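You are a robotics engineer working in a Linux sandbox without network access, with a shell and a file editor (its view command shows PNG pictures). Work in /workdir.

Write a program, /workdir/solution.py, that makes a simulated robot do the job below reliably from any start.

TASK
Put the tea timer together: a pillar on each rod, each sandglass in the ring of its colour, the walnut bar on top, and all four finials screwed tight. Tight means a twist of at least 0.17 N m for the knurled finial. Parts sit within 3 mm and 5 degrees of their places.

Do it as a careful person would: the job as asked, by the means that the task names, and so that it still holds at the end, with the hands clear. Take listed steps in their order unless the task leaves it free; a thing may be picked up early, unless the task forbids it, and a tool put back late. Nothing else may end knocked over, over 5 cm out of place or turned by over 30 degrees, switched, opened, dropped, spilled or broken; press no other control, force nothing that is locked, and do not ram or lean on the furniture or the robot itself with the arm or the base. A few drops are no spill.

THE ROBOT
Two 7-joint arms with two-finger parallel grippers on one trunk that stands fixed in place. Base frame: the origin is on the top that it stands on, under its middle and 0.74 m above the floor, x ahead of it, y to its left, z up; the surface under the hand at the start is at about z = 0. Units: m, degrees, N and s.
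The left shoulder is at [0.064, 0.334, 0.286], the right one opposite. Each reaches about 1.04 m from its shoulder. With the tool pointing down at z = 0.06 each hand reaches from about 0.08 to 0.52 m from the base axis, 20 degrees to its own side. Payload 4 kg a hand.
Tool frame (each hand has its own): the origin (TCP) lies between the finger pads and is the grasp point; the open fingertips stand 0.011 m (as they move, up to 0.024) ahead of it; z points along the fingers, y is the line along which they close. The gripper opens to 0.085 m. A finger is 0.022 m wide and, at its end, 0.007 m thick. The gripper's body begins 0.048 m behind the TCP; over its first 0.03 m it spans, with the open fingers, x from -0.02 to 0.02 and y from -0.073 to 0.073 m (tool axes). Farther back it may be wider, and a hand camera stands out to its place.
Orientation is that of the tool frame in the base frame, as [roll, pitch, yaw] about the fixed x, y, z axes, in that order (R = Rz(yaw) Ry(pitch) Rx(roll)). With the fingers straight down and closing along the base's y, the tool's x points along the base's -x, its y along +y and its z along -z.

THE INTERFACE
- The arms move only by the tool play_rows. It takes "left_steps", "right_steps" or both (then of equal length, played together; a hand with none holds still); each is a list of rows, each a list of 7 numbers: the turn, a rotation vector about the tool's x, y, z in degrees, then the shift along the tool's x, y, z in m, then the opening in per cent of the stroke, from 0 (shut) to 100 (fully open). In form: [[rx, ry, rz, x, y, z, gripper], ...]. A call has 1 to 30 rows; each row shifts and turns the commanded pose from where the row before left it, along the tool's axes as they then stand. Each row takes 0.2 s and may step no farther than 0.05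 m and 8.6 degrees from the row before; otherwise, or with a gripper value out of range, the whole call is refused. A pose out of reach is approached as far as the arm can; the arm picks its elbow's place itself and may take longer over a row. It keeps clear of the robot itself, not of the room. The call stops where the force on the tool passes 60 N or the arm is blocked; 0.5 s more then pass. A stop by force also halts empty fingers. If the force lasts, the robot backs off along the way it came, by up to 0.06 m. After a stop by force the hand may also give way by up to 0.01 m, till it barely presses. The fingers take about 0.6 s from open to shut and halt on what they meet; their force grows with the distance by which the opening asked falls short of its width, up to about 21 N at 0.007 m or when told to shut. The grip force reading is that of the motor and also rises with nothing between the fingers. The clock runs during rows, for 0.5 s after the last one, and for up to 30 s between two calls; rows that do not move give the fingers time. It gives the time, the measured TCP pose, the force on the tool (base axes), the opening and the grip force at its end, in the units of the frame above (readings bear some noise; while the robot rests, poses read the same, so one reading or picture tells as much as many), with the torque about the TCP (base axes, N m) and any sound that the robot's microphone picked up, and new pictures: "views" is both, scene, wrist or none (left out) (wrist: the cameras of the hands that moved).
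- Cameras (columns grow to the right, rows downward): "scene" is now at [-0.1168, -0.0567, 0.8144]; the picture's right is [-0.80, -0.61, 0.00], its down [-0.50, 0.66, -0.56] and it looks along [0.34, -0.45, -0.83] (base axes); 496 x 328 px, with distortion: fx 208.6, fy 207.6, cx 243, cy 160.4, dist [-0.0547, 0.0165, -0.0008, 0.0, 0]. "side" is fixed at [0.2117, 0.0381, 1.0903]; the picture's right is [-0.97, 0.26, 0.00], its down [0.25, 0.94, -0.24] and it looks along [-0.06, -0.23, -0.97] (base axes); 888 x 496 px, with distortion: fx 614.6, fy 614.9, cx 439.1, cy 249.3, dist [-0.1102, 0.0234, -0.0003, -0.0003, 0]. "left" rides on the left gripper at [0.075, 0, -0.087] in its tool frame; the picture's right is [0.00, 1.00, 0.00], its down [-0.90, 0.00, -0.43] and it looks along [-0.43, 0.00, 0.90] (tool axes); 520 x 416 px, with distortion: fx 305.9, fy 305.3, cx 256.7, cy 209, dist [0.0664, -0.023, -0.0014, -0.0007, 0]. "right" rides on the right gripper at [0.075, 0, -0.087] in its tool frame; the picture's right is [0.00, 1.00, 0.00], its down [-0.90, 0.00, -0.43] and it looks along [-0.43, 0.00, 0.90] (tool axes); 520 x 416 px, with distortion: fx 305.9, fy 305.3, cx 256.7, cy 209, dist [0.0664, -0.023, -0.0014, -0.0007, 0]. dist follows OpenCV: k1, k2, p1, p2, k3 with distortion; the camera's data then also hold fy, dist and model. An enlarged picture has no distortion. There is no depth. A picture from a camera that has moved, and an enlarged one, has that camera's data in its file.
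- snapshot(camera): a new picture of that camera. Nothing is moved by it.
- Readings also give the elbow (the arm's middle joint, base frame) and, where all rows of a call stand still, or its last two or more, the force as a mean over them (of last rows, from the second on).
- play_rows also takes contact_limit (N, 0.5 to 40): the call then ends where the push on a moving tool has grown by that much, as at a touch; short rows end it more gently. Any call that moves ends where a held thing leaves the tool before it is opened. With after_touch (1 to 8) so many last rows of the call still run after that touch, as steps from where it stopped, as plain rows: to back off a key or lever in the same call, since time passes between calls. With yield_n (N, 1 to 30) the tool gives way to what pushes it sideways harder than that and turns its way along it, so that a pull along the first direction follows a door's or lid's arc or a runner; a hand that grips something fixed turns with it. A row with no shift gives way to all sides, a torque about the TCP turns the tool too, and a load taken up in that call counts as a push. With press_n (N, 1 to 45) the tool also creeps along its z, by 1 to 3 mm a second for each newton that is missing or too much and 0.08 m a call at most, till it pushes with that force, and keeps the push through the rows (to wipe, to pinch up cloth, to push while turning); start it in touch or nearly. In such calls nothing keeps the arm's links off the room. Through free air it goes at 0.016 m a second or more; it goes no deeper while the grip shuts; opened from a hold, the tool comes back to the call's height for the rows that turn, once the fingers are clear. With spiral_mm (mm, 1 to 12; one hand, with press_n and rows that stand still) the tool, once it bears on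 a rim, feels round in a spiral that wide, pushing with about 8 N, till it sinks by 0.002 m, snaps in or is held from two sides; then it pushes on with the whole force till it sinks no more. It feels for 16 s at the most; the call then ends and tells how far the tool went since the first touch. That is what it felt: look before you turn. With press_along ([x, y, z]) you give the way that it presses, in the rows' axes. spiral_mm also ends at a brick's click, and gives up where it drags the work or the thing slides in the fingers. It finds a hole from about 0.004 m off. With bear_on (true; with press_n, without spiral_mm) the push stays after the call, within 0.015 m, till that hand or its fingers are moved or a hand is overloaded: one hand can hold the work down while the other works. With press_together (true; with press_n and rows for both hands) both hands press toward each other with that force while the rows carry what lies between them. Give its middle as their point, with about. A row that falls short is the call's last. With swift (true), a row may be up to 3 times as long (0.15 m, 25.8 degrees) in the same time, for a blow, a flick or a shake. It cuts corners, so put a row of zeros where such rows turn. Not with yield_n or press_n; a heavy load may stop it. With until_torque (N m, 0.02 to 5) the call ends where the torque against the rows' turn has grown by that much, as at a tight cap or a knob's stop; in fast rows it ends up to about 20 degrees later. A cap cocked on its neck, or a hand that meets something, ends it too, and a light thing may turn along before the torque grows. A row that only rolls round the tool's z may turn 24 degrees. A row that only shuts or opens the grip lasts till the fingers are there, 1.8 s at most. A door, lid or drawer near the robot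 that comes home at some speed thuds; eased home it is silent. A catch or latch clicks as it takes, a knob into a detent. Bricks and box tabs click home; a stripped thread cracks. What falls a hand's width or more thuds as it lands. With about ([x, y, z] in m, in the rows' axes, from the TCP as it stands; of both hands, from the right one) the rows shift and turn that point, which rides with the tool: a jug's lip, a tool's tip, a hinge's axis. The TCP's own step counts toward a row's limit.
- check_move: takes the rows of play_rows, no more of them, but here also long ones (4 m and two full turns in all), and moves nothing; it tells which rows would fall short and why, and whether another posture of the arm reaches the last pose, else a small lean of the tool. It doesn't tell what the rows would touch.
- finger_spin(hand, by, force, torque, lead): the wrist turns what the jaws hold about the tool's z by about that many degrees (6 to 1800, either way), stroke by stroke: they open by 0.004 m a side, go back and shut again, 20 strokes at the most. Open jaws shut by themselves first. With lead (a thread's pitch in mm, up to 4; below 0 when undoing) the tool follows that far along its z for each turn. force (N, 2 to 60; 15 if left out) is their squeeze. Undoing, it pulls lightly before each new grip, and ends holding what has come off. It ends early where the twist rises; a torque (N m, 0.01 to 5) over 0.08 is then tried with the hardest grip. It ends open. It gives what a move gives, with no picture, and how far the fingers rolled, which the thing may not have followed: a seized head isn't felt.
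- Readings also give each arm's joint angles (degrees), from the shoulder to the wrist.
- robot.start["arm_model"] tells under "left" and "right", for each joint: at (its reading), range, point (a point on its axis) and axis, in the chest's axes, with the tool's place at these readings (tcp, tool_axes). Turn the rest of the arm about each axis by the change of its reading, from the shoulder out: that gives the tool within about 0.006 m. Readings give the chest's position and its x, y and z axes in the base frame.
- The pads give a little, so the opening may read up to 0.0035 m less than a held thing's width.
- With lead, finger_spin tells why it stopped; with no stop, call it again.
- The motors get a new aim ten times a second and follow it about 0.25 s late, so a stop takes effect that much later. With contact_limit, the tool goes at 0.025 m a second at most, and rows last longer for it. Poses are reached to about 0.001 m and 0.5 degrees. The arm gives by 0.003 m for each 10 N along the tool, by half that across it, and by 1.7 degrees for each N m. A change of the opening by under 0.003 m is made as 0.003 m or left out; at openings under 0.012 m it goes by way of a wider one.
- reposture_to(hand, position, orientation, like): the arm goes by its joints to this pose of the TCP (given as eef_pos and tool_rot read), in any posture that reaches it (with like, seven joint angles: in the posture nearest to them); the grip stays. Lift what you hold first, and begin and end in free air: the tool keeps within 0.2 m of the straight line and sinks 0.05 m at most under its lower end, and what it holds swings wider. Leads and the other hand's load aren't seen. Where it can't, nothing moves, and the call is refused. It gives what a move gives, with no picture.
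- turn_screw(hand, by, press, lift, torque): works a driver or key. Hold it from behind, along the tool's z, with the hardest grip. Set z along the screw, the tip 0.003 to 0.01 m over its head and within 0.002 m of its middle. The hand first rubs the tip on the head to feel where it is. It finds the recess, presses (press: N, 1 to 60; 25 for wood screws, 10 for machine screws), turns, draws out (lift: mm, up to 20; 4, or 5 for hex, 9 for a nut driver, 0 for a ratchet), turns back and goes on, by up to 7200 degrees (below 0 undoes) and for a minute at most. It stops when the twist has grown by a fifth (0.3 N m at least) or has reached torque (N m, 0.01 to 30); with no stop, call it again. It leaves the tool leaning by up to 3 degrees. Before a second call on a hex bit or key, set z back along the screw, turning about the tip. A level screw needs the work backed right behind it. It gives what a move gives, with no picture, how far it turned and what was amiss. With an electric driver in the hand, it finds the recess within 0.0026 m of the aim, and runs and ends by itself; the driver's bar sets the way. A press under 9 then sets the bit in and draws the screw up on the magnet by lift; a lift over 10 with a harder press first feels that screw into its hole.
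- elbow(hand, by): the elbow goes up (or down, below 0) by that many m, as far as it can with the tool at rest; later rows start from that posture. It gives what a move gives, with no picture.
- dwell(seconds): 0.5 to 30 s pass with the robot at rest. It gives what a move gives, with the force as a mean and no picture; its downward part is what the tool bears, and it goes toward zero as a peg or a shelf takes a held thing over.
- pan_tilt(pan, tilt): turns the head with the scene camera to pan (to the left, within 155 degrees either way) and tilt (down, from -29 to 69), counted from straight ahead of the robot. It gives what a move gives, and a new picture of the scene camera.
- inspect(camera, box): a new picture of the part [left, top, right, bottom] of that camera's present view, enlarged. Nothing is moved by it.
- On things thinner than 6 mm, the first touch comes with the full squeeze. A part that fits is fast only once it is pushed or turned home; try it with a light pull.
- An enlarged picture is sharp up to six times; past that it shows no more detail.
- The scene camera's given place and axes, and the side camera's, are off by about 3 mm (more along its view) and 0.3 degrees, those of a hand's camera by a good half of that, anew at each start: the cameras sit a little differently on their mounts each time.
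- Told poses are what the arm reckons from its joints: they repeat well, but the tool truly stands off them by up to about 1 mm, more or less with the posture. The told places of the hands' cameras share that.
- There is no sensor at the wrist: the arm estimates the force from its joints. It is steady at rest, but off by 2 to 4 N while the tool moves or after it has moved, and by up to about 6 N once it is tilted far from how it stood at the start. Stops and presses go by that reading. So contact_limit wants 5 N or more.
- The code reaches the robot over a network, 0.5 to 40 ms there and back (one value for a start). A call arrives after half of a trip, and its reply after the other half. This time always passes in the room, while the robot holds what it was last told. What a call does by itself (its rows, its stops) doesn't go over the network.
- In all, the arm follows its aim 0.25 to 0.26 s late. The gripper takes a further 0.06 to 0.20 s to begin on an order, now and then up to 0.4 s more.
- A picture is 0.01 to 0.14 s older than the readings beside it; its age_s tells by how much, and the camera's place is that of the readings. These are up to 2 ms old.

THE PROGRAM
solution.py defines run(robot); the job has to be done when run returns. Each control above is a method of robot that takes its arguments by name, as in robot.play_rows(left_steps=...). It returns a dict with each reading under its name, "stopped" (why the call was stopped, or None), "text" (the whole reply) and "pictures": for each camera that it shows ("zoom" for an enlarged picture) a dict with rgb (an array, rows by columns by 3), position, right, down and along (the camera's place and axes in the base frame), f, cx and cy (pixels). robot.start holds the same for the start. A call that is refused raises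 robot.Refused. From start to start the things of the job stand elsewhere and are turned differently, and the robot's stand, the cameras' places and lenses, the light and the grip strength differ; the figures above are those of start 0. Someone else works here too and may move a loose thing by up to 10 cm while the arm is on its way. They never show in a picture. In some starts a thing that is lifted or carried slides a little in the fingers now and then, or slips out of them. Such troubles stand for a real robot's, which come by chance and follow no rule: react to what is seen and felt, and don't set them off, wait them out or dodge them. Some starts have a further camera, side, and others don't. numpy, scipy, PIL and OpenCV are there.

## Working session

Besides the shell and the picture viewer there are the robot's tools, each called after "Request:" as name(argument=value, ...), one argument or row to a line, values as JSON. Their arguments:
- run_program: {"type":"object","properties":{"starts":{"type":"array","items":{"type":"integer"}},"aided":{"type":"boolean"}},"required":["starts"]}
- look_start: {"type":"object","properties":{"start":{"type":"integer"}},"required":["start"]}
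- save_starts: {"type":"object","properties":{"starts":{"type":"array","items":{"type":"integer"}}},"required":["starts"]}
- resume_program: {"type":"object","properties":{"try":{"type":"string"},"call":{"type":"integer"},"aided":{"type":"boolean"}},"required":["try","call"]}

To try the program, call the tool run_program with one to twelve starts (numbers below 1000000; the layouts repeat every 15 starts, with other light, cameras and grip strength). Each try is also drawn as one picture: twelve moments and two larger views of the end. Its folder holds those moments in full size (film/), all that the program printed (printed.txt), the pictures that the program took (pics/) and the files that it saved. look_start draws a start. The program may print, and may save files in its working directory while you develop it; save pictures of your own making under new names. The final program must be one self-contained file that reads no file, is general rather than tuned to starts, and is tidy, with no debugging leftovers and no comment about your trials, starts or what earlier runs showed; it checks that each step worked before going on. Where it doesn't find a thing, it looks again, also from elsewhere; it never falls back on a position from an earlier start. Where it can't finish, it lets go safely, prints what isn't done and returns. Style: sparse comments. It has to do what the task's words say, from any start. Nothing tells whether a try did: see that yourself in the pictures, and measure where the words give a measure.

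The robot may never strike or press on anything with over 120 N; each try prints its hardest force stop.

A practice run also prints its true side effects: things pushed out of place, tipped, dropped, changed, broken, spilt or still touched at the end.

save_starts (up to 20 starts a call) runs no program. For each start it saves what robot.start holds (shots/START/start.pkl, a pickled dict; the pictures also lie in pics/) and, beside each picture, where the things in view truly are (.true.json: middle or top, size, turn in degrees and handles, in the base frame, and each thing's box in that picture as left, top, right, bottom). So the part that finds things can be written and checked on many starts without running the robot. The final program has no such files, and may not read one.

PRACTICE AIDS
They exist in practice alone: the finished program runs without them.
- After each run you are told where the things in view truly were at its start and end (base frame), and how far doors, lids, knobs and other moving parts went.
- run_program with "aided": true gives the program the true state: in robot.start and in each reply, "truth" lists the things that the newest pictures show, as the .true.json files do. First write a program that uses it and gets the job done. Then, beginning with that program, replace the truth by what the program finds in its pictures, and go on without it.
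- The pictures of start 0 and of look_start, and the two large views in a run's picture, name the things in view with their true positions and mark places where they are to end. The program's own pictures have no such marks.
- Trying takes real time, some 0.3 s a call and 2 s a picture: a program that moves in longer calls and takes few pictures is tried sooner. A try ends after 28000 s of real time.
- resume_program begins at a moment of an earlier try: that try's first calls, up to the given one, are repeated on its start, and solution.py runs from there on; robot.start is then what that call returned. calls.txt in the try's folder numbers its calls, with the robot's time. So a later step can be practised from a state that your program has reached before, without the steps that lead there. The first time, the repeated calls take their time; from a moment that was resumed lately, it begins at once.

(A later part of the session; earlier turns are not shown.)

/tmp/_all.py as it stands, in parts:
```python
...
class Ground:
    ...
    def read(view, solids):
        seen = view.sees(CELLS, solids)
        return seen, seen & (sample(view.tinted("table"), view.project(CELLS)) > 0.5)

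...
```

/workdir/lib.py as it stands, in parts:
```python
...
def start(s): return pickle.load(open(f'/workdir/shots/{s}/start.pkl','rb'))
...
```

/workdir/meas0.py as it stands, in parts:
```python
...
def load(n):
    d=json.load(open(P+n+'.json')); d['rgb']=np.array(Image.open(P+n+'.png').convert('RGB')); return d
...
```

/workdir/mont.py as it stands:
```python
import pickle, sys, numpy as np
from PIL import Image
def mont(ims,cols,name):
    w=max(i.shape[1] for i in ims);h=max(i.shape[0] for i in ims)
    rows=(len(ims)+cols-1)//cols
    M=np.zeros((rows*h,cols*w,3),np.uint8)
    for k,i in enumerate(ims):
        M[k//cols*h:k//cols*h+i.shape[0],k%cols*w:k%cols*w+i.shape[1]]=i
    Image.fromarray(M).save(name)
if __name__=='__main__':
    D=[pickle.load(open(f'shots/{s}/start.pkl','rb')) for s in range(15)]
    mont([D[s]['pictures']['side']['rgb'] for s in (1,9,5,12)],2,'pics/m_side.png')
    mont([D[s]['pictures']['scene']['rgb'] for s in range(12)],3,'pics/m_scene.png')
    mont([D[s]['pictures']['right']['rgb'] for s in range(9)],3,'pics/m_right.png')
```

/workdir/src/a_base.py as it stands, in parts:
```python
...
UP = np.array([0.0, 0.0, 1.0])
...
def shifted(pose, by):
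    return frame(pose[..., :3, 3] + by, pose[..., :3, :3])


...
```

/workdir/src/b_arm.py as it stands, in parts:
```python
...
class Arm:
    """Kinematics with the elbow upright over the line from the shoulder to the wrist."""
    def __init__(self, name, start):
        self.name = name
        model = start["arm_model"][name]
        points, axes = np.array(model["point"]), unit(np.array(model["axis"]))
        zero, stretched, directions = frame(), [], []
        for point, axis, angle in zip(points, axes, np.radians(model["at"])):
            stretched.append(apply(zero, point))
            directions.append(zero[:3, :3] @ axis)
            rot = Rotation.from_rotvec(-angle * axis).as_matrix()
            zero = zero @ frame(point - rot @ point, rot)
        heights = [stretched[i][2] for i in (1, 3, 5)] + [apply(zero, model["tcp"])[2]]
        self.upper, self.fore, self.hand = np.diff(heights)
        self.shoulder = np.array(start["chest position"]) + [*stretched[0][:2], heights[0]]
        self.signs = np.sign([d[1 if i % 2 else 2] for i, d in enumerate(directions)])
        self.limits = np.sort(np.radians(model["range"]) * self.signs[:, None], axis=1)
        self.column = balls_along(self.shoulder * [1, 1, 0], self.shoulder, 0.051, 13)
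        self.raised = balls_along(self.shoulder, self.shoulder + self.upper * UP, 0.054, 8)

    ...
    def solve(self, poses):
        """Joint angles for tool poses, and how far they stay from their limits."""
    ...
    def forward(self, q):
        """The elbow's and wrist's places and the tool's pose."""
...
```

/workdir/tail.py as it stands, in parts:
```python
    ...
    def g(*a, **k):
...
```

```bash
cd /workdir && sed -n 375,420p runs/019_start27/log.txt | cut -c1-260; grep -n "reposture_to r" runs/019_start27/log.txt | awk -F: '$1<420' | tail -2 | cut -c1-260
```

```text
    view48 call 165 right
    gauge pillar True sc 0.50/0.90 foot [-66.    0.2  45.8] d [-0.   0.2 -0. ] rot [-0. -0.  0.]
    166 play_rows r 303.9 [0.3863, -0.0533, 0.0314] [-179.8, 19.8, 167.6] F [-0.2, -0.8, -0.5] T 0.08 gap 0.0161 gf 22.1 {'contact_limit': 12.0}  
    167 play_rows r 304.6 [0.3862, -0.0533, 0.0314] [-179.8, 19.8, 167.6] F [-0.4, -0.8, -0.5] T 0.07 gap 0.0161 gf 22.0   
    168 play_rows r 305.4 [0.3862, -0.0533, 0.0315] [-179.8, 19.8, 167.6] F [-0.4, -0.8, -0.5] T 0.07 gap 0.0161 gf 22.2   
    169 play_rows r 306.1 [0.3858, -0.0519, 0.0321] [-179.7, 19.8, 167.6] F [0.1, -0.2, -0.6] T -0.06 gap 0.0161 gf 22.0   
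    170 play_rows r 307.4 [0.386, -0.0515, 0.0285] [-179.8, 19.8, 167.6] F [-0.1, -1.0, -0.7] T 0.12 gap 0.0161 gf 21.2 {'contact_limit': 6.0} ["stopped in row 3 (right hand): the force on the tool changed by as much as was asked; the commanded pose now lies o
    lowered True [ 0.2  0.4 -0.1]
  171 play_rows r 308.3 [0.3854, -0.0523, 0.0285] [-179.8, 19.8, 167.6] F [0.1, 0.3, 0.9] T 0.05 gap 0.0283 gf 0.1   
  172 play_rows r 310.6 [0.3862, -0.0528, 0.1869] [-179.8, 19.8, 167.6] F [-0.1, 1.0, 0.5] T -0.11 gap 0.0283 gf 0.0   
  view49 call 173 right
  track pillar True sc 0.68/1.00 at [ 0.3771 -0.0496  0.008 ] d [-0.9  1.2 -0. ] tilt 90.0
> choose((slot(pillar,0.03)))
< choose = (<pillar [ 0.3771 -0.0496  0.008 ] tilt 90.0 yaw 166.6 sc 0.57/1.00>, plan(left,cost 1.8,lean 50), slot(pillar,0.03), None)
> take(<pillar [ 0.3771 -0.0496  0.008 ] tilt 90.0 yaw 166.6 sc 0.57/1.00>, plan(left,cost 1.8,lean 50))
  174 play_rows l 311.6 [0.0601, 0.0205, 0.3426] [-180.0, -0.3, -89.7] F [1.8, -0.6, -2.0] T -0.05 gap 0.028 gf 0.0   
  > approach(left, stop([ 0.378 -0.05   0.026],cost 0.2))
    > park(right, [..], [..])
      175 reposture_to r 314.1 [0.3506, -0.2244, 0.3423] [179.9, 0.1, 115.3] F [0.3, -1.3, -0.9] T -0.12 gap 0.0283 gf 0.1   [25.0, -0.2, 5.1, 100.3, 0.2, 79.9, 95.3]
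    < park = True
    < way_to(left, [-1.3147  0.4744  0.      2.1756 -1.5674 -0.7519  0.6639]) = ([-1.4347  0.     -0.1326  1.7453  0.      1.391   0.    ], [-1.3715  0.0882 -0.1131  1.8238 -0.2241  1.0285  0.0412], [-1.3727  0.1763 -0.0759  2.02   -0.6606  0.4565  0.1749], [-
    176 reposture_to l 316.0 [0.0359, -0.0712, 0.3034] [167.6, -11.3, -80.6] F [-0.2, 0.8, 0.4] T -0.06 gap 0.028 gf 0.1   [78.3, 5.3, -6.6, 104.3, -12.8, 59.0, 2.6]
    177 reposture_to l 318.4 [0.0369, -0.1672, 0.2671] [151.0, -22.9, -56.7] F [-0.1, -0.3, 0.8] T -0.07 gap 0.028 gf 0.1   [73.9, 10.6, -9.5, 115.3, -35.9, 26.0, 8.6]
    178 reposture_to l 320.8 [0.2055, -0.2101, 0.2301] [151.4, -36.8, -26.7] F [-1.2, 1.0, -0.1] T -0.11 gap 0.028 gf 0.1   [76.5, 18.7, -2.6, 120.2, -63.2, -8.5, 23.9]
    179 reposture_to l 323.3 [0.3784, -0.0492, 0.1832] [-179.9, -49.8, -12.6] F [1.0, 0.7, -2.1] T -0.14 gap 0.028 gf 0.1   [75.0, 27.1, 0.1, 124.9, -89.2, -42.6, 38.0]
  view50 call 181 left
  track pillar True sc 0.56/1.00 at [ 0.3781 -0.0482  0.008 ] d [ 1.   1.4 -0. ] tilt 90.0
  track pillar True sc 0.58/1.00 at [ 0.3781 -0.0481  0.008 ] d [ 0.   0.1 -0. ] tilt 90.0
  182 play_rows l 328.9 [0.3785, -0.0484, 0.0602] [-179.9, -49.8, -12.5] F [0.9, 1.0, -0.8] T -0.23 gap 0.028 gf 0.1 {'contact_limit': 12.0}  
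  view51 call 183 left
  track pillar True sc 0.59/1.00 at [ 0.3777 -0.0496  0.008 ] d [-0.4 -1.5 -0. ] tilt 90.0
  184 play_rows l 330.9 [0.3784, -0.0499, 0.0252] [-179.9, -49.8, -12.5] F [1.2, 1.0, -1.3] T -0.28 gap 0.028 gf 0.1 {'contact_limit': 8.0}  
  185 play_rows l 332.1 [0.3783, -0.0501, 0.0253] [-180.0, -49.9, -12.5] F [1.1, 0.8, -0.3] T -0.28 gap 0.0161 gf 21.6   
  186 play_rows l 334.2 [0.3781, -0.0493, 0.1841] [179.9, -49.7, -12.4] F [0.8, 0.4, -3.6] T -0.26 gap 0.0161 gf 22.0   
  view52 call 187 left
  gauge pillar True sc 0.74/0.83 foot [41.5 -0.2 76.6] d [-0.2 -0.2  0.2] rot [ 0.  -0.2  0. ]
< take = True
> put(left, slot(pillar,0.03), None)
  > approach(left, stop([ 0.281 -0.313  0.109],cost 0.9))
    > park(right, [..], [..])
      188 reposture_to r 336.7 [0.4465, -0.3982, 0.3115] [-179.9, -0.2, 85.4] F [-1.2, -1.4, -1.6] T -0.05 gap 0.0283 gf 0.1   [-9.3, 12.1, 1.3, 92.0, -0.4, 76.1, 96.1]
    < park = True
    < way_to(left, [-0.9753  0.7226  0.      1.2413 -0.7642  0.9819 -1.6451]) = ([-1.323   0.4712  0.0209  2.1799 -1.5621 -0.733   0.665 ], [-1.1705  0.562   0.015   1.8315 -1.3    -0.3134 -0.0415], [-0.9753  0.7226  0.      1.2413 -0.7642  0.9819 -1.6451])
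    189 reposture_to l 339.9 [0.4086, -0.2351, 0.2137] [133.6, -22.2, 26.9] F [0.3, 0.2, -2.5] T -0.37 gap 0.0161 gf 21.6   [66.0, 32.2, -0.3, 105.0, -73.7, -18.3, -2.7]
    REFUSED reposture_to {'hand': 'left', 'position': [0.3316142414302492, -0.3427434370244461, 0.23287052729992355], 'orientation': [137.28217630733226, 22.467427100258785, 29.056173550926243], 'like': [61.473278060815694, 36.80213574461692, 0.429104887664936
  < approach raised Blocked('reposture_to was refused: it found no way there; nothing moved')
393:      175 reposture_to r 314.1 [0.3506, -0.2244, 0.3423] [179.9, 0.1, 115.3] F [0.3, -1.3, -0.9] T -0.12 gap 0.0283 gf 0.1   [25.0, -0.2, 5.1, 100.3, 0.2, 79.9, 95.3]
415:      188 reposture_to r 336.7 [0.4465, -0.3982, 0.3115] [-179.9, -0.2, 85.4] F [-1.2, -1.4, -1.6] T -0.05 gap 0.0283 gf 0.1   [-9.3, 12.1, 1.3, 92.0, -0.4, 76.1, 96.1]
```

```bash
cd /workdir && grep -n "REFUSED\|reposture_to l" runs/019_start27/log.txt | awk -F: '$1>440' | sed -E "s/.*'position': (\[[^]]*\]).*'like': (\[[^]]*\]).*/REF \1 \2/; s/([0-9]\.[0-9]{2})[0-9]+/\1/g" | cut -c1-220 | sed -n 8,40p; ls runs/019_start27 runs/019_start27/film
```

```text
REF [0.33, -0.31, 0.23] [64.70, 32.71, -0.16, 92.84, -19.55, 10.63, 40.39]
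REF [0.31, -0.37, 0.24] [66.76, 37.58, -0.19, 83.74, -31.97, 14.54, 34.91]
REF [0.46, -0.19, 0.18] [56.92, 34.64, 0.0, 108.04, -42.77, -16.05, 32.41]
REF [0.29, -0.34, 0.24] [68.01, 33.58, -0.18, 91.26, -30.41, 10.23, 41.31]
REF [0.35, -0.32, 0.28] [65.37, 30.24, -0.20, 96.11, -36.27, -0.47, 29.34]
REF [0.35, -0.33, 0.29] [64.04, 30.86, -0.21, 91.42, -41.57, 5.99, 18.48]
REF [0.35, -0.32, 0.26] [65.15, 31.76, -0.17, 93.71, -24.27, 4.08, 44.83]
REF [0.36, -0.36, 0.25] [64.39, 37.59, -0.18, 84.99, -31.96, 8.82, 38.47]
REF [0.32, -0.35, 0.23] [66.23, 36.64, -0.17, 86.71, -28.18, 11.15, 36.09]
REF [0.35, -0.36, 0.25] [65.86, 36.52, -0.22, 88.07, -45.01, 3.87, 20.45]
REF [0.26, -0.35, 0.19] [67.61, 40.70, -0.16, 78.49, -25.74, 29.78, 55.33]
REF [0.35, -0.36, 0.25] [63.74, 37.73, -0.16, 81.47, -25.70, 15.75, 48.49]
REF [0.34, -0.40, 0.23] [66.14, 42.18, -0.17, 76.28, -26.02, 16.00, 45.57]
REF [0.36, -0.37, 0.23] [64.58, 40.20, -0.15, 81.57, -22.41, 11.84, 54.75]
REF [0.32, -0.35, 0.24] [66.95, 36.43, -0.17, 88.26, -28.79, 7.69, 50.97]
REF [0.30, -0.41, 0.22] [68.55, 42.48, -0.19, 77.08, -29.79, 16.36, -28.85]
REF [0.30, -0.34, 0.23] [66.74, 35.14, -0.17, 86.57, -24.07, 17.73, 42.88]
REF [0.27, -0.36, 0.24] [68.70, 37.19, -0.16, 78.89, -19.97, 26.90, 39.35]
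REF [0.35, -0.32, 0.24] [64.70, 33.52, -0.22, 94.57, -44.08, 2.33, 19.48]
REF [0.33, -0.38, 0.26] [64.18, 38.44, -0.19, 79.03, -34.23, 18.99, 26.58]
613:        192 reposture_to l 352.9 [0.46, -0.15, 0.18] [179.5, -49.9, -32.2] F [0.4, 1.4, -2.5] T -0.16 gap 0.01 gf 22.2   [61.0, 33.2, 1.3, 111.3, -62.5, -22.5, 41.4]
663:    219 reposture_to l 377.0 [0.41, -0.25, 0.18] [162.2, -35.8, -34.2] F [-1.2, -1.6, 0.5] T 0.28 gap 0.02 gf 0.0   [57.6, 35.7, 0.9, 95.0, -23.2, 10.9, 4.2]
664:    220 reposture_to l 379.6 [0.47, -0.16, 0.18] [-179.9, -19.9, -32.7] F [-1.3, -1.0, -1.8] T -0.01 gap 0.02 gf 0.0   [53.1, 38.1, -0.1, 78.2, 9.8, 45.5, -26.2]
681:    231 reposture_to l 393.9 [0.43, -0.28, 0.18] [-179.8, -19.5, -32.7] F [0.7, 0.3, -1.8] T -0.13 gap 0.01 gf 21.7   [63.6, 49.5, 1.7, 55.4, 10.0, 58.6, -34.0]
772:      270 reposture_to l 432.1 [0.38, -0.05, 0.30] [179.8, -0.2, -16.0] F [0.9, 0.3, -0.6] T 0.0 gap 0.01 gf 0.1   [50.0, 27.7, 0.4, 70.4, -0.2, 81.6, -33.6]
885:    316 reposture_to l 508.2 [0.34, -0.27, 0.25] [153.7, -18.0, -30.6] F [-1.3, -0.2, 2.1] T -0.02 gap 0.02 gf 0.0   [57.7, 33.4, 0.0, 79.7, -24.0, 41.7, -8.3]
886:    317 reposture_to l 511.0 [0.36, -0.36, 0.22] [146.9, -41.5, -22.9] F [-1.0, 1.0, -2.1] T -0.05 gap 0.02 gf 0.1   [65.4, 39.0, -0.8, 89.2, -47.9, 1.1, 17.6]
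887:    318 reposture_to l 513.7 [0.42, -0.27, 0.18] [179.7, -59.9, -31.5] F [2.3, 2.9, -1.1] T -0.6 gap 0.02 gf 0.0   [74.0, 44.3, 0.5, 98.4, -70.1, -37.6, 40.7]
REF [0.31, -0.41, 0.20] [66.45, 45.15, 0.4, 77.26, -50.20, 15.76, -31.04]
REF [0.31, -0.42, 0.20] [66.14, 46.99, 0.4, 73.56, -50.27, 19.39, -28.43]
REF [0.32, -0.40, 0.21] [66.91, 43.57, 0.4, 80.37, -49.93, 12.38, -34.08]
REF [0.34, -0.43, 0.23] [68.80, 45.37, 0.54, 77.35, -56.45, 2.83, -1.61]
930:        328 reposture_to l 529.9 [0.34, -0.44, 0.22] [-143.9, -48.9, -111.7] F [-0.8, 1.1, -0.9] T -0.03 gap 0.01 gf 21.7   [70.9, 47.6, -0.4, 77.9, -42.6, -4.7, 68.1]
runs/019_start27:
calls.txt
film
film.png
log.txt
pics
printed.txt
shots.pkl
solution.py

runs/019_start27/film:
00_0s.png
01_52s.png
02_89s.png
03_145s.png
04_210s.png
05_292s.png
06_388s.png
07_525s.png
08_657s.png
09_821s.png
10_911s.png
11_918s.png
```

```bash
cd /workdir && grep -n "^ *18[6-9]\|^ *19[0-2]" runs/019_start27/calls.txt | cut -c1-200; head -3 runs/019_start27/calls.txt | cut -c1-200; grep -c . runs/019_start27/calls.txt; grep -n reposture runs/019_start27/calls.txt | sed -n 20,34p | cut -c1-200
```

```text
186:186 334.2 s play_rows
187:187 334.2 s snapshot
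188:188 336.7 s reposture_to
189:189 339.9 s reposture_to
190:190 341.3 s reposture_to
191:191 347.0 s reposture_to
192:192 352.9 s reposture_to
1 0.1 s snapshot
2 8.6 s snapshot
3 8.6 s inspect
541
109:109 205.8 s reposture_to
110:110 208.3 s reposture_to
123:123 227.0 s reposture_to
124:124 231.5 s reposture_to
125:125 233.4 s reposture_to
134:134 245.7 s reposture_to
135:135 248.8 s reposture_to
148:148 271.8 s reposture_to
149:149 273.5 s reposture_to
150:150 276.6 s reposture_to
160:160 292.0 s reposture_to
161:161 296.1 s reposture_to
175:175 314.1 s reposture_to
176:176 316.0 s reposture_to
177:177 318.4 s reposture_to
```

```bash
cd /workdir && cat > solution.py <<'EOF'
import numpy as np
def run(robot):
    def rp(hand, p, o, like, tag=''):
        try:
            r = robot.reposture_to(hand=hand, position=p, orientation=o, **({'like': like} if like else {})); print(tag, 'OK', r[hand + '_joint angles'], r['stopped']); return True
        except robot.Refused as e: print(tag, 'REF', str(e)[:60]); return False
    s = robot.start; home = (s['left_eef_pos'], s['left_tool_rot'], s['left_joint angles']); print(home, s['right_eef_pos'])
    T = [([0.3316, -0.3427, 0.2329], [137.28, 22.47, 29.06], [61.47, 36.8, 0.43, 88.03, -59.14, 19.15, -48.3]),
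         ([0.468, -0.191, 0.183], [179.967, -50.111, -42.711], [56.92, 34.647, 0.0, 108.04, -42.774, -16.05, 32.41]),
         ([0.320, -0.364, 0.259], [173.089, -51.636, -62.635], [68.387, 34.926, -0.199, 90.064, -35.429, 3.78, 31.79])]
    def tryall(tag):
        for i, t in enumerate(T):
            if rp('left', *t, f'{tag}{i}'): rp('left', *home, 'back')
    tryall('a')
    rp('right', [0.45, -0.56, 0.33], [180, 0, 70], None, 'right away')
    tryall('b')
EOF
```

```text
(no output)
```

Request:
resume_program(
  try="019_start27",
  call=189,
  aided=true,
)

```text
start 27: the program ran to its end; ended at 342 s after 7 calls; force stops 0; side effects: timer pillar is still touched; picture: runs/020_start27/film.png
truly, at the start (base frame, m): brass pillar middle [0.109, -0.194, 0.055], turned -49.0 degrees; brass pillar middle [0.153, -0.156, 0.055], turned -49.0 degrees; brass pillar middle [0.197, -0.118, 0.055], turned -49.0 degrees; brass pillar middle [0.24, -0.08, 0.055], turned -49.0 degrees; green sandglass middle [0.126, 0.041, 0.048], turned -60.0 degrees; yellow sandglass middle [-0.036, -0.193, 0.048], turned -42.0 degrees; red sandglass middle [0.075, -0.103, 0.048], turned -74.0 degrees; walnut top bar middle [0.512, -0.474, 0.021], turned -27.0 degrees; knurled finial middle [0.306, -0.524, 0.013], turned -7.0 degrees; knurled finial middle [0.362, -0.54, 0.013], turned -57.0 degrees; knurled finial middle [0.33, -0.454, 0.013], turned -11.0 degrees; knurled finial middle [0.246, -0.533, 0.013], turned -33.0 degrees; bar rest middle [0.512, -0.474, 0.007], turned -27.0 degrees; pillar holder middle [0.175, -0.137, 0.016], turned -49.0 degrees; marble timer base middle [0.251, -0.308, 0.067], turned -45.0 degrees
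truly, at the end (base frame, m): brass pillar middle [0.187, -0.244, 0.067], turned -94.0 degrees; brass pillar middle [0.23, -0.287, 0.067], turned -42.0 degrees; brass pillar middle [0.315, -0.372, 0.067], turned -116.0 degrees; brass pillar middle [0.445, -0.252, 0.19], turned -130.0 degrees; green sandglass middle [0.126, 0.041, 0.048], turned -60.0 degrees; yellow sandglass middle [-0.036, -0.193, 0.048], turned -42.0 degrees; red sandglass middle [0.075, -0.103, 0.048], turned -74.0 degrees; walnut top bar middle [0.512, -0.474, 0.021], turned -27.0 degrees; knurled finial middle [0.306, -0.524, 0.013], turned -7.0 degrees; knurled finial middle [0.362, -0.54, 0.013], turned -57.0 degrees; knurled finial middle [0.33, -0.454, 0.013], turned -11.0 degrees; knurled finial middle [0.246, -0.533, 0.013], turned -33.0 degrees; marble timer base middle [0.251, -0.308, 0.067], turned -45.0 degrees; pillar holder middle [0.175, -0.137, 0.016], turned -49.0 degrees; bar rest middle [0.512, -0.474, 0.007], turned -27.0 degrees
([0.4088, -0.2348, 0.2138], [133.6, -22.2, 26.9], [66.0, 32.2, -0.3, 105.0, -73.7, -18.3, -2.7]) [0.4464, -0.3981, 0.3115]
a0 REF it found no way there; nothing moved
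a1 REF it found no way there; nothing moved
a2 REF it found no way there; nothing moved
right away OK [-24.4, 19.7, 9.3, 78.3, -3.1, 82.4, 103.8] None
b0 REF it found no way there; nothing moved
b1 REF it found no way there; nothing moved
b2 REF it found no way there; nothing moved
```

```bash
cd /workdir && python3 - <<'EOF'
import pickle
s=pickle.load(open('shots/0/start.pkl','rb'))
open('xmodel.py','w').write('\nSTART0 = '+repr({k:s[k] for k in ('arm_model','chest position')})+'\n')
EOF
cat src/a_base.py src/b_arm.py xmodel.py > solution.py; cat >> solution.py <<'EOF'
def run(robot):
    arm = Arm('left', START0)
    def rp(q, tag, like=True):
        pose = arm.forward(np.radians(q) * arm.signs)[2]; o = Rotation.from_matrix(pose[:3, :3]).as_euler('xyz', degrees=True)
        try:
            r = robot.reposture_to(hand='left', position=pose[:3, 3].tolist(), orientation=o.tolist(), **({'like': list(map(float, q))} if like else {})); print(tag, np.round(q), 'OK', np.round(r['left_joint angles']), r['stopped']); return True
        except robot.Refused as e: print(tag, np.round(q), pose[:3, 3].round(2), 'REF', str(e)[:20]); return False
    q0 = np.array(robot.start['left_joint angles'])
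    T = np.array([[61.47, 36.8, 0.43, 88.03, -59.14, 19.15, -48.3], [56.92, 34.647, 0.0, 108.04, -42.774, -16.05, 32.41], [68.387, 34.926, -0.199, 90.064, -35.429, 3.78, 31.79]])
    for i, t in enumerate(T):
        if rp(t, f'{i} nolike', False): rp(q0, 'back')
        for f in (0.2, 0.4, 0.6, 0.8):
            if rp(q0 + f * (t - q0), f'{i} f{f}'): rp(q0, 'back')
    for f in (1.3, 1.6, 1.9):
        if rp(q0 + f * (T[0] - q0), f'0 f{f}'): rp(q0, 'back')
EOF
```

```text
(no output)
```

Request:
resume_program(
  try="019_start27",
  call=189,
  aided=true,
)

```text
start 27: the program ran to its end; ended at 390 s after 30 calls; force stops 0; side effects: timer pillar is still touched; picture: runs/021_start27/film.png
truly, at the start (base frame, m): brass pillar middle [0.109, -0.194, 0.055], turned -49.0 degrees; brass pillar middle [0.153, -0.156, 0.055], turned -49.0 degrees; brass pillar middle [0.197, -0.118, 0.055], turned -49.0 degrees; brass pillar middle [0.24, -0.08, 0.055], turned -49.0 degrees; green sandglass middle [0.126, 0.041, 0.048], turned -60.0 degrees; yellow sandglass middle [-0.036, -0.193, 0.048], turned -42.0 degrees; red sandglass middle [0.075, -0.103, 0.048], turned -74.0 degrees; walnut top bar middle [0.512, -0.474, 0.021], turned -27.0 degrees; knurled finial middle [0.306, -0.524, 0.013], turned -7.0 degrees; knurled finial middle [0.362, -0.54, 0.013], turned -57.0 degrees; knurled finial middle [0.33, -0.454, 0.013], turned -11.0 degrees; knurled finial middle [0.246, -0.533, 0.013], turned -33.0 degrees; bar rest middle [0.512, -0.474, 0.007], turned -27.0 degrees; pillar holder middle [0.175, -0.137, 0.016], turned -49.0 degrees; marble timer base middle [0.251, -0.308, 0.067], turned -45.0 degrees
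truly, at the end (base frame, m): brass pillar middle [0.187, -0.244, 0.067], turned -94.0 degrees; brass pillar middle [0.23, -0.287, 0.067], turned -42.0 degrees; brass pillar middle [0.315, -0.372, 0.067], turned -116.0 degrees; brass pillar middle [0.446, -0.252, 0.19], turned -130.0 degrees; green sandglass middle [0.126, 0.041, 0.048], turned -60.0 degrees; yellow sandglass middle [-0.036, -0.193, 0.048], turned -42.0 degrees; red sandglass middle [0.075, -0.103, 0.048], turned -74.0 degrees; walnut top bar middle [0.512, -0.474, 0.021], turned -27.0 degrees; knurled finial middle [0.306, -0.524, 0.013], turned -7.0 degrees; knurled finial middle [0.362, -0.54, 0.013], turned -57.0 degrees; knurled finial middle [0.33, -0.454, 0.013], turned -11.0 degrees; knurled finial middle [0.246, -0.533, 0.013], turned -33.0 degrees; marble timer base middle [0.251, -0.308, 0.067], turned -45.0 degrees; bar rest middle [0.512, -0.474, 0.007], turned -27.0 degrees; pillar holder middle [0.175, -0.137, 0.016], turned -49.0 degrees
105. -73. -18.  -4.] None
0 f0.2 [ 65.  33.  -0. 102. -71. -11. -12.] OK [ 66.  33.   1. 102. -71. -10. -12.] None
back [ 66.  32.  -0. 105. -74. -18.  -3.] OK [ 66.  32.  -0. 105. -73. -18.  -3.] None
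0 f0.4 [ 64.  34.  -0.  98. -68.  -3. -21.] OK [ 64.  34.  -1.  98. -69.  -4. -19.] None
back [ 66.  32.  -0. 105. -74. -18.  -3.] OK [ 66.  32.   0. 105. -74. -18.  -3.] None
0 f0.6 [ 63.  35.   0.  95. -65.   4. -30.] OK [ 62.  35.  -1.  95. -63.   4. -32.] None
back [ 66.  32.  -0. 105. -74. -18.  -3.] OK [ 67.  32.   1. 105. -74. -18.  -2.] None
0 f0.8 [ 62.  36.   0.  91. -62.  12. -39.] [ 0.35 -0.33  0.23] REF it found no way ther
1 nolike [ 57.  35.   0. 108. -43. -16.  32.] OK [ 41.  37. -24. 108. -58. -26.  55.] None
back [ 66.  32.  -0. 105. -74. -18.  -3.] OK [ 66.  32.  -0. 105. -74. -18.  -2.] None
1 f0.2 [ 64.  33.  -0. 106. -68. -18.   4.] OK [ 65.  33.   1. 106. -67. -17.   3.] None
back [ 66.  32.  -0. 105. -74. -18.  -3.] OK [ 66.  32.  -0. 105. -73. -18.  -3.] None
1 f0.4 [ 62.  33.  -0. 106. -61. -17.  11.] OK [ 63.  33.   0. 106. -61. -17.  10.] None
back [ 66.  32.  -0. 105. -74. -18.  -3.] OK [ 66.  32.  -0. 105. -74. -18.  -2.] None
1 f0.6 [ 61.  34.  -0. 107. -55. -17.  18.] OK [ 62.  34.   2. 107. -54. -16.  17.] None
back [ 66.  32.  -0. 105. -74. -18.  -3.] OK [ 66.  32.  -0. 105. -73. -18.  -3.] None
1 f0.8 [ 59.  34.  -0. 107. -49. -16.  25.] OK [ 58.  34.  -0. 108. -47. -16.  24.] None
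back [ 66.  32.  -0. 105. -74. -18.  -3.] OK [ 66.  32.  -0. 105. -74. -18.  -2.] None
2 nolike [ 68.  35.  -0.  90. -35.   4.  32.] [ 0.32 -0.36  0.26] REF it found no way ther
2 f0.2 [ 66.  33.  -0. 102. -66. -14.   4.] OK [ 66.  33.  -0. 102. -66. -14.   4.] None
back [ 66.  32.  -0. 105. -74. -18.  -3.] OK [ 66.  32.  -0. 105. -72. -18.  -4.] None
2 f0.4 [ 67.  33.  -0.  99. -58.  -9.  11.] OK [ 67.  33.  -1.  99. -57. -10.  10.] None
back [ 66.  32.  -0. 105. -74. -18.  -3.] OK [ 66.  32.   1. 105. -74. -18.  -3.] None
2 f0.6 [ 67.  34.  -0.  96. -51.  -5.  18.] OK [ 66.  34.  -2.  96. -50.  -6.  17.] None
back [ 66.  32.  -0. 105. -74. -18.  -3.] OK [ 67.  32.   1. 105. -73. -18.  -4.] None
2 f0.8 [ 68.  34.  -0.  93. -43.  -1.  25.] [ 0.34 -0.35  0.26] REF it found no way ther
0 f1.3 [ 60.  38.   1.  83. -55.  30. -62.] [ 0.31 -0.35  0.24] REF it found no way ther
0 f1.6 [ 59.  40.   1.  78. -50.  42. -76.] [ 0.29 -0.34  0.24] REF it found no way ther
0 f1.9 [ 57.  41.   1.  73. -46.  53. -89.] [ 0.28 -0.32  0.24] REF it found no way ther
```

```bash
cd /workdir && cat src/a_base.py src/b_arm.py xmodel.py > solution.py; cat >> solution.py <<'EOF'
def run(robot):
    arm = Arm('left', START0); out = []
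    def rp(q, tag, up=0.0):
        pose = shifted(arm.forward(np.radians(q) * arm.signs)[2], up * UP); o = Rotation.from_matrix(pose[:3, :3]).as_euler('xyz', degrees=True)
        if up: q = np.degrees(arm.solve(pose)[0]) * arm.signs
        try:
            r = robot.reposture_to(hand='left', position=pose[:3, 3].tolist(), orientation=o.tolist(), like=list(map(float, q))); tag and out.append(tag + ' OK'); return True
        except robot.Refused as e: out.append(tag + ' REF'); return False
    q0 = np.array(robot.start['left_joint angles'])
    T = np.array([[61.47, 36.8, 0.43, 88.03, -59.14, 19.15, -48.3], [56.92, 34.647, 0.0, 108.04, -42.774, -16.05, 32.41], [68.387, 34.926, -0.199, 90.064, -35.429, 3.78, 31.79]])
    for up in (0.0, 0.03, 0.06, 0.12):
        for i, t in enumerate(T):
            if rp(t, f'{i} up{up}', up): rp(q0, '')
    for i, t in enumerate(T):
        rp(q0 + 0.6 * (t - q0), ''); rp(t, f'{i} two steps'); rp(q0 + 0.5 * (t - q0), ''); rp(q0, '')
    robot.play_rows(left_steps=[[0] * 6 + [30]] * 3)
    for i, t in enumerate(T):
        if rp(t, f'{i} empty'): rp(q0, '')
    print('; '.join(out))
EOF
```

```text
(no output)
```

Request:
resume_program(
  try="019_start27",
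  call=189,
  aided=true,
)

```text
start 27: the program ran to its end; ended at 391 s after 32 calls; force stops 0; side effects: none; picture: runs/022_start27/film.png
truly, at the start (base frame, m): brass pillar middle [0.109, -0.194, 0.055], turned -49.0 degrees; brass pillar middle [0.153, -0.156, 0.055], turned -49.0 degrees; brass pillar middle [0.197, -0.118, 0.055], turned -49.0 degrees; brass pillar middle [0.24, -0.08, 0.055], turned -49.0 degrees; green sandglass middle [0.126, 0.041, 0.048], turned -60.0 degrees; yellow sandglass middle [-0.036, -0.193, 0.048], turned -42.0 degrees; red sandglass middle [0.075, -0.103, 0.048], turned -74.0 degrees; walnut top bar middle [0.512, -0.474, 0.021], turned -27.0 degrees; knurled finial middle [0.306, -0.524, 0.013], turned -7.0 degrees; knurled finial middle [0.362, -0.54, 0.013], turned -57.0 degrees; knurled finial middle [0.33, -0.454, 0.013], turned -11.0 degrees; knurled finial middle [0.246, -0.533, 0.013], turned -33.0 degrees; bar rest middle [0.512, -0.474, 0.007], turned -27.0 degrees; pillar holder middle [0.175, -0.137, 0.016], turned -49.0 degrees; marble timer base middle [0.251, -0.308, 0.067], turned -45.0 degrees
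truly, at the end (base frame, m): brass pillar middle [0.187, -0.244, 0.067], turned -94.0 degrees; brass pillar middle [0.23, -0.287, 0.067], turned -42.0 degrees; brass pillar middle [0.315, -0.372, 0.067], turned -116.0 degrees; brass pillar middle [0.278, -0.305, 0.032], turned 99.0 degrees; green sandglass middle [0.126, 0.041, 0.048], turned -60.0 degrees; yellow sandglass middle [-0.036, -0.193, 0.048], turned -42.0 degrees; red sandglass middle [0.075, -0.103, 0.048], turned -74.0 degrees; walnut top bar middle [0.512, -0.474, 0.021], turned -27.0 degrees; knurled finial middle [0.306, -0.524, 0.013], turned -7.0 degrees; knurled finial middle [0.362, -0.54, 0.013], turned -57.0 degrees; knurled finial middle [0.33, -0.454, 0.013], turned -11.0 degrees; knurled finial middle [0.246, -0.533, 0.013], turned -33.0 degrees; marble timer base middle [0.251, -0.308, 0.067], turned -45.0 degrees; bar rest middle [0.512, -0.474, 0.007], turned -27.0 degrees; pillar holder middle [0.175, -0.137, 0.016], turned -49.0 degrees
0 up0.0 REF; 1 up0.0 REF; 2 up0.0 REF; 0 up0.03 REF; 1 up0.03 REF; 2 up0.03 REF; 0 up0.06 REF; 1 up0.06 OK; 2 up0.06 REF; 0 up0.12 REF; 1 up0.12 REF; 2 up0.12 REF; 0 two steps OK; 1 two steps OK; 2 two steps OK; 0 empty OK; 1 empty OK; 2 empty OK
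```

```bash
cd /workdir && cat > t17.py <<'EOF'
from lib import *
exec(open('xmodel.py').read())
arm=Arm('left',START0); q0=np.array([66.0, 32.2, -0.3, 105.0, -73.7, -18.3, -2.7])
T = np.array([[61.47, 36.8, 0.43, 88.03, -59.14, 19.15, -48.3], [56.92, 34.647, 0.0, 108.04, -42.774, -16.05, 32.41], [68.387, 34.926, -0.199, 90.064, -35.429, 3.78, 31.79]])
def info(a,b,tag):
    P=arm.forward(np.radians(np.linspace(a,b,21))*arm.signs)[2]; g=P[:,2,:3]
    ang=lambda u,v: np.degrees(np.arccos(np.clip((u*v).sum(-1),-1,1)))
    rot=np.degrees(Rotation.from_matrix(P[0,:3,:3].T@P[-1,:3,:3]).magnitude())
    print(tag,'grav change',ang(g[0],g[-1]).round(0),'max',ang(g[0],g).max().round(0),'min of both',np.minimum(ang(g[0],g),ang(g[-1],g)).max().round(0),'rot',rot.round(0),'z tilt',ang(P[:,:3,2],-UP)[[0,10,20]].round(0))
for i,t in enumerate(T):
    for f in (.6,.8,1): info(q0,q0+f*(t-q0),f'{i} f{f}')
info([75.0,27.1,0.1,124.9,-89.2,-42.6,38.0],q0,'189 ok')
info(q0,[61.0,33.2,1.3,111.3,-62.5,-22.5,41.4],'192 ok')
info(q0,[41,37,-24,108,-58,-26,55],'nolike ok')
info([74.0,44.3,0.5,98.4,-70.1,-37.6,40.7],[70.9,47.6,-0.4,77.9,-42.6,-4.7,68.1],'328 ok')
for t in ([66.45,45.15,0.4,77.26,-50.20,15.76,-31.04],[68.80,45.37,0.54,77.35,-56.45,2.83,-1.61]): info([74.0,44.3,0.5,98.4,-70.1,-37.6,40.7],t,'ref')
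EOF
python3 t17.py
```

```text
0 f0.6 grav change 28.0 max 28.0 min of both 14.0 rot 28.0 z tilt [50. 49. 49.]
0 f0.8 grav change 37.0 max 37.0 min of both 18.0 rot 37.0 z tilt [50. 49. 48.]
0 f1 grav change 45.0 max 45.0 min of both 22.0 rot 45.0 z tilt [50. 49. 47.]
1 f0.6 grav change 28.0 max 28.0 min of both 14.0 rot 36.0 z tilt [50. 51. 51.]
1 f0.8 grav change 37.0 max 37.0 min of both 19.0 rot 48.0 z tilt [50. 51. 51.]
1 f1 grav change 46.0 max 46.0 min of both 23.0 rot 60.0 z tilt [50. 51. 50.]
2 f0.6 grav change 24.0 max 24.0 min of both 12.0 rot 45.0 z tilt [50. 53. 53.]
2 f0.8 grav change 33.0 max 33.0 min of both 17.0 rot 61.0 z tilt [50. 53. 53.]
2 f1 grav change 42.0 max 42.0 min of both 22.0 rot 76.0 z tilt [50. 53. 52.]
189 ok grav change 46.0 max 46.0 min of both 22.0 rot 47.0 z tilt [50. 49. 50.]
192 ok grav change 45.0 max 45.0 min of both 23.0 rot 54.0 z tilt [50. 50. 50.]
nolike ok grav change 45.0 max 45.0 min of both 22.0 rot 60.0 z tilt [50. 49. 50.]
328 ok grav change 24.0 max 24.0 min of both 12.0 rot 55.0 z tilt [60. 60. 58.]
ref grav change 71.0 max 71.0 min of both 36.0 rot 72.0 z tilt [60. 54. 48.]
ref grav change 49.0 max 49.0 min of both 24.0 rot 50.0 z tilt [60. 57. 56.]
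```

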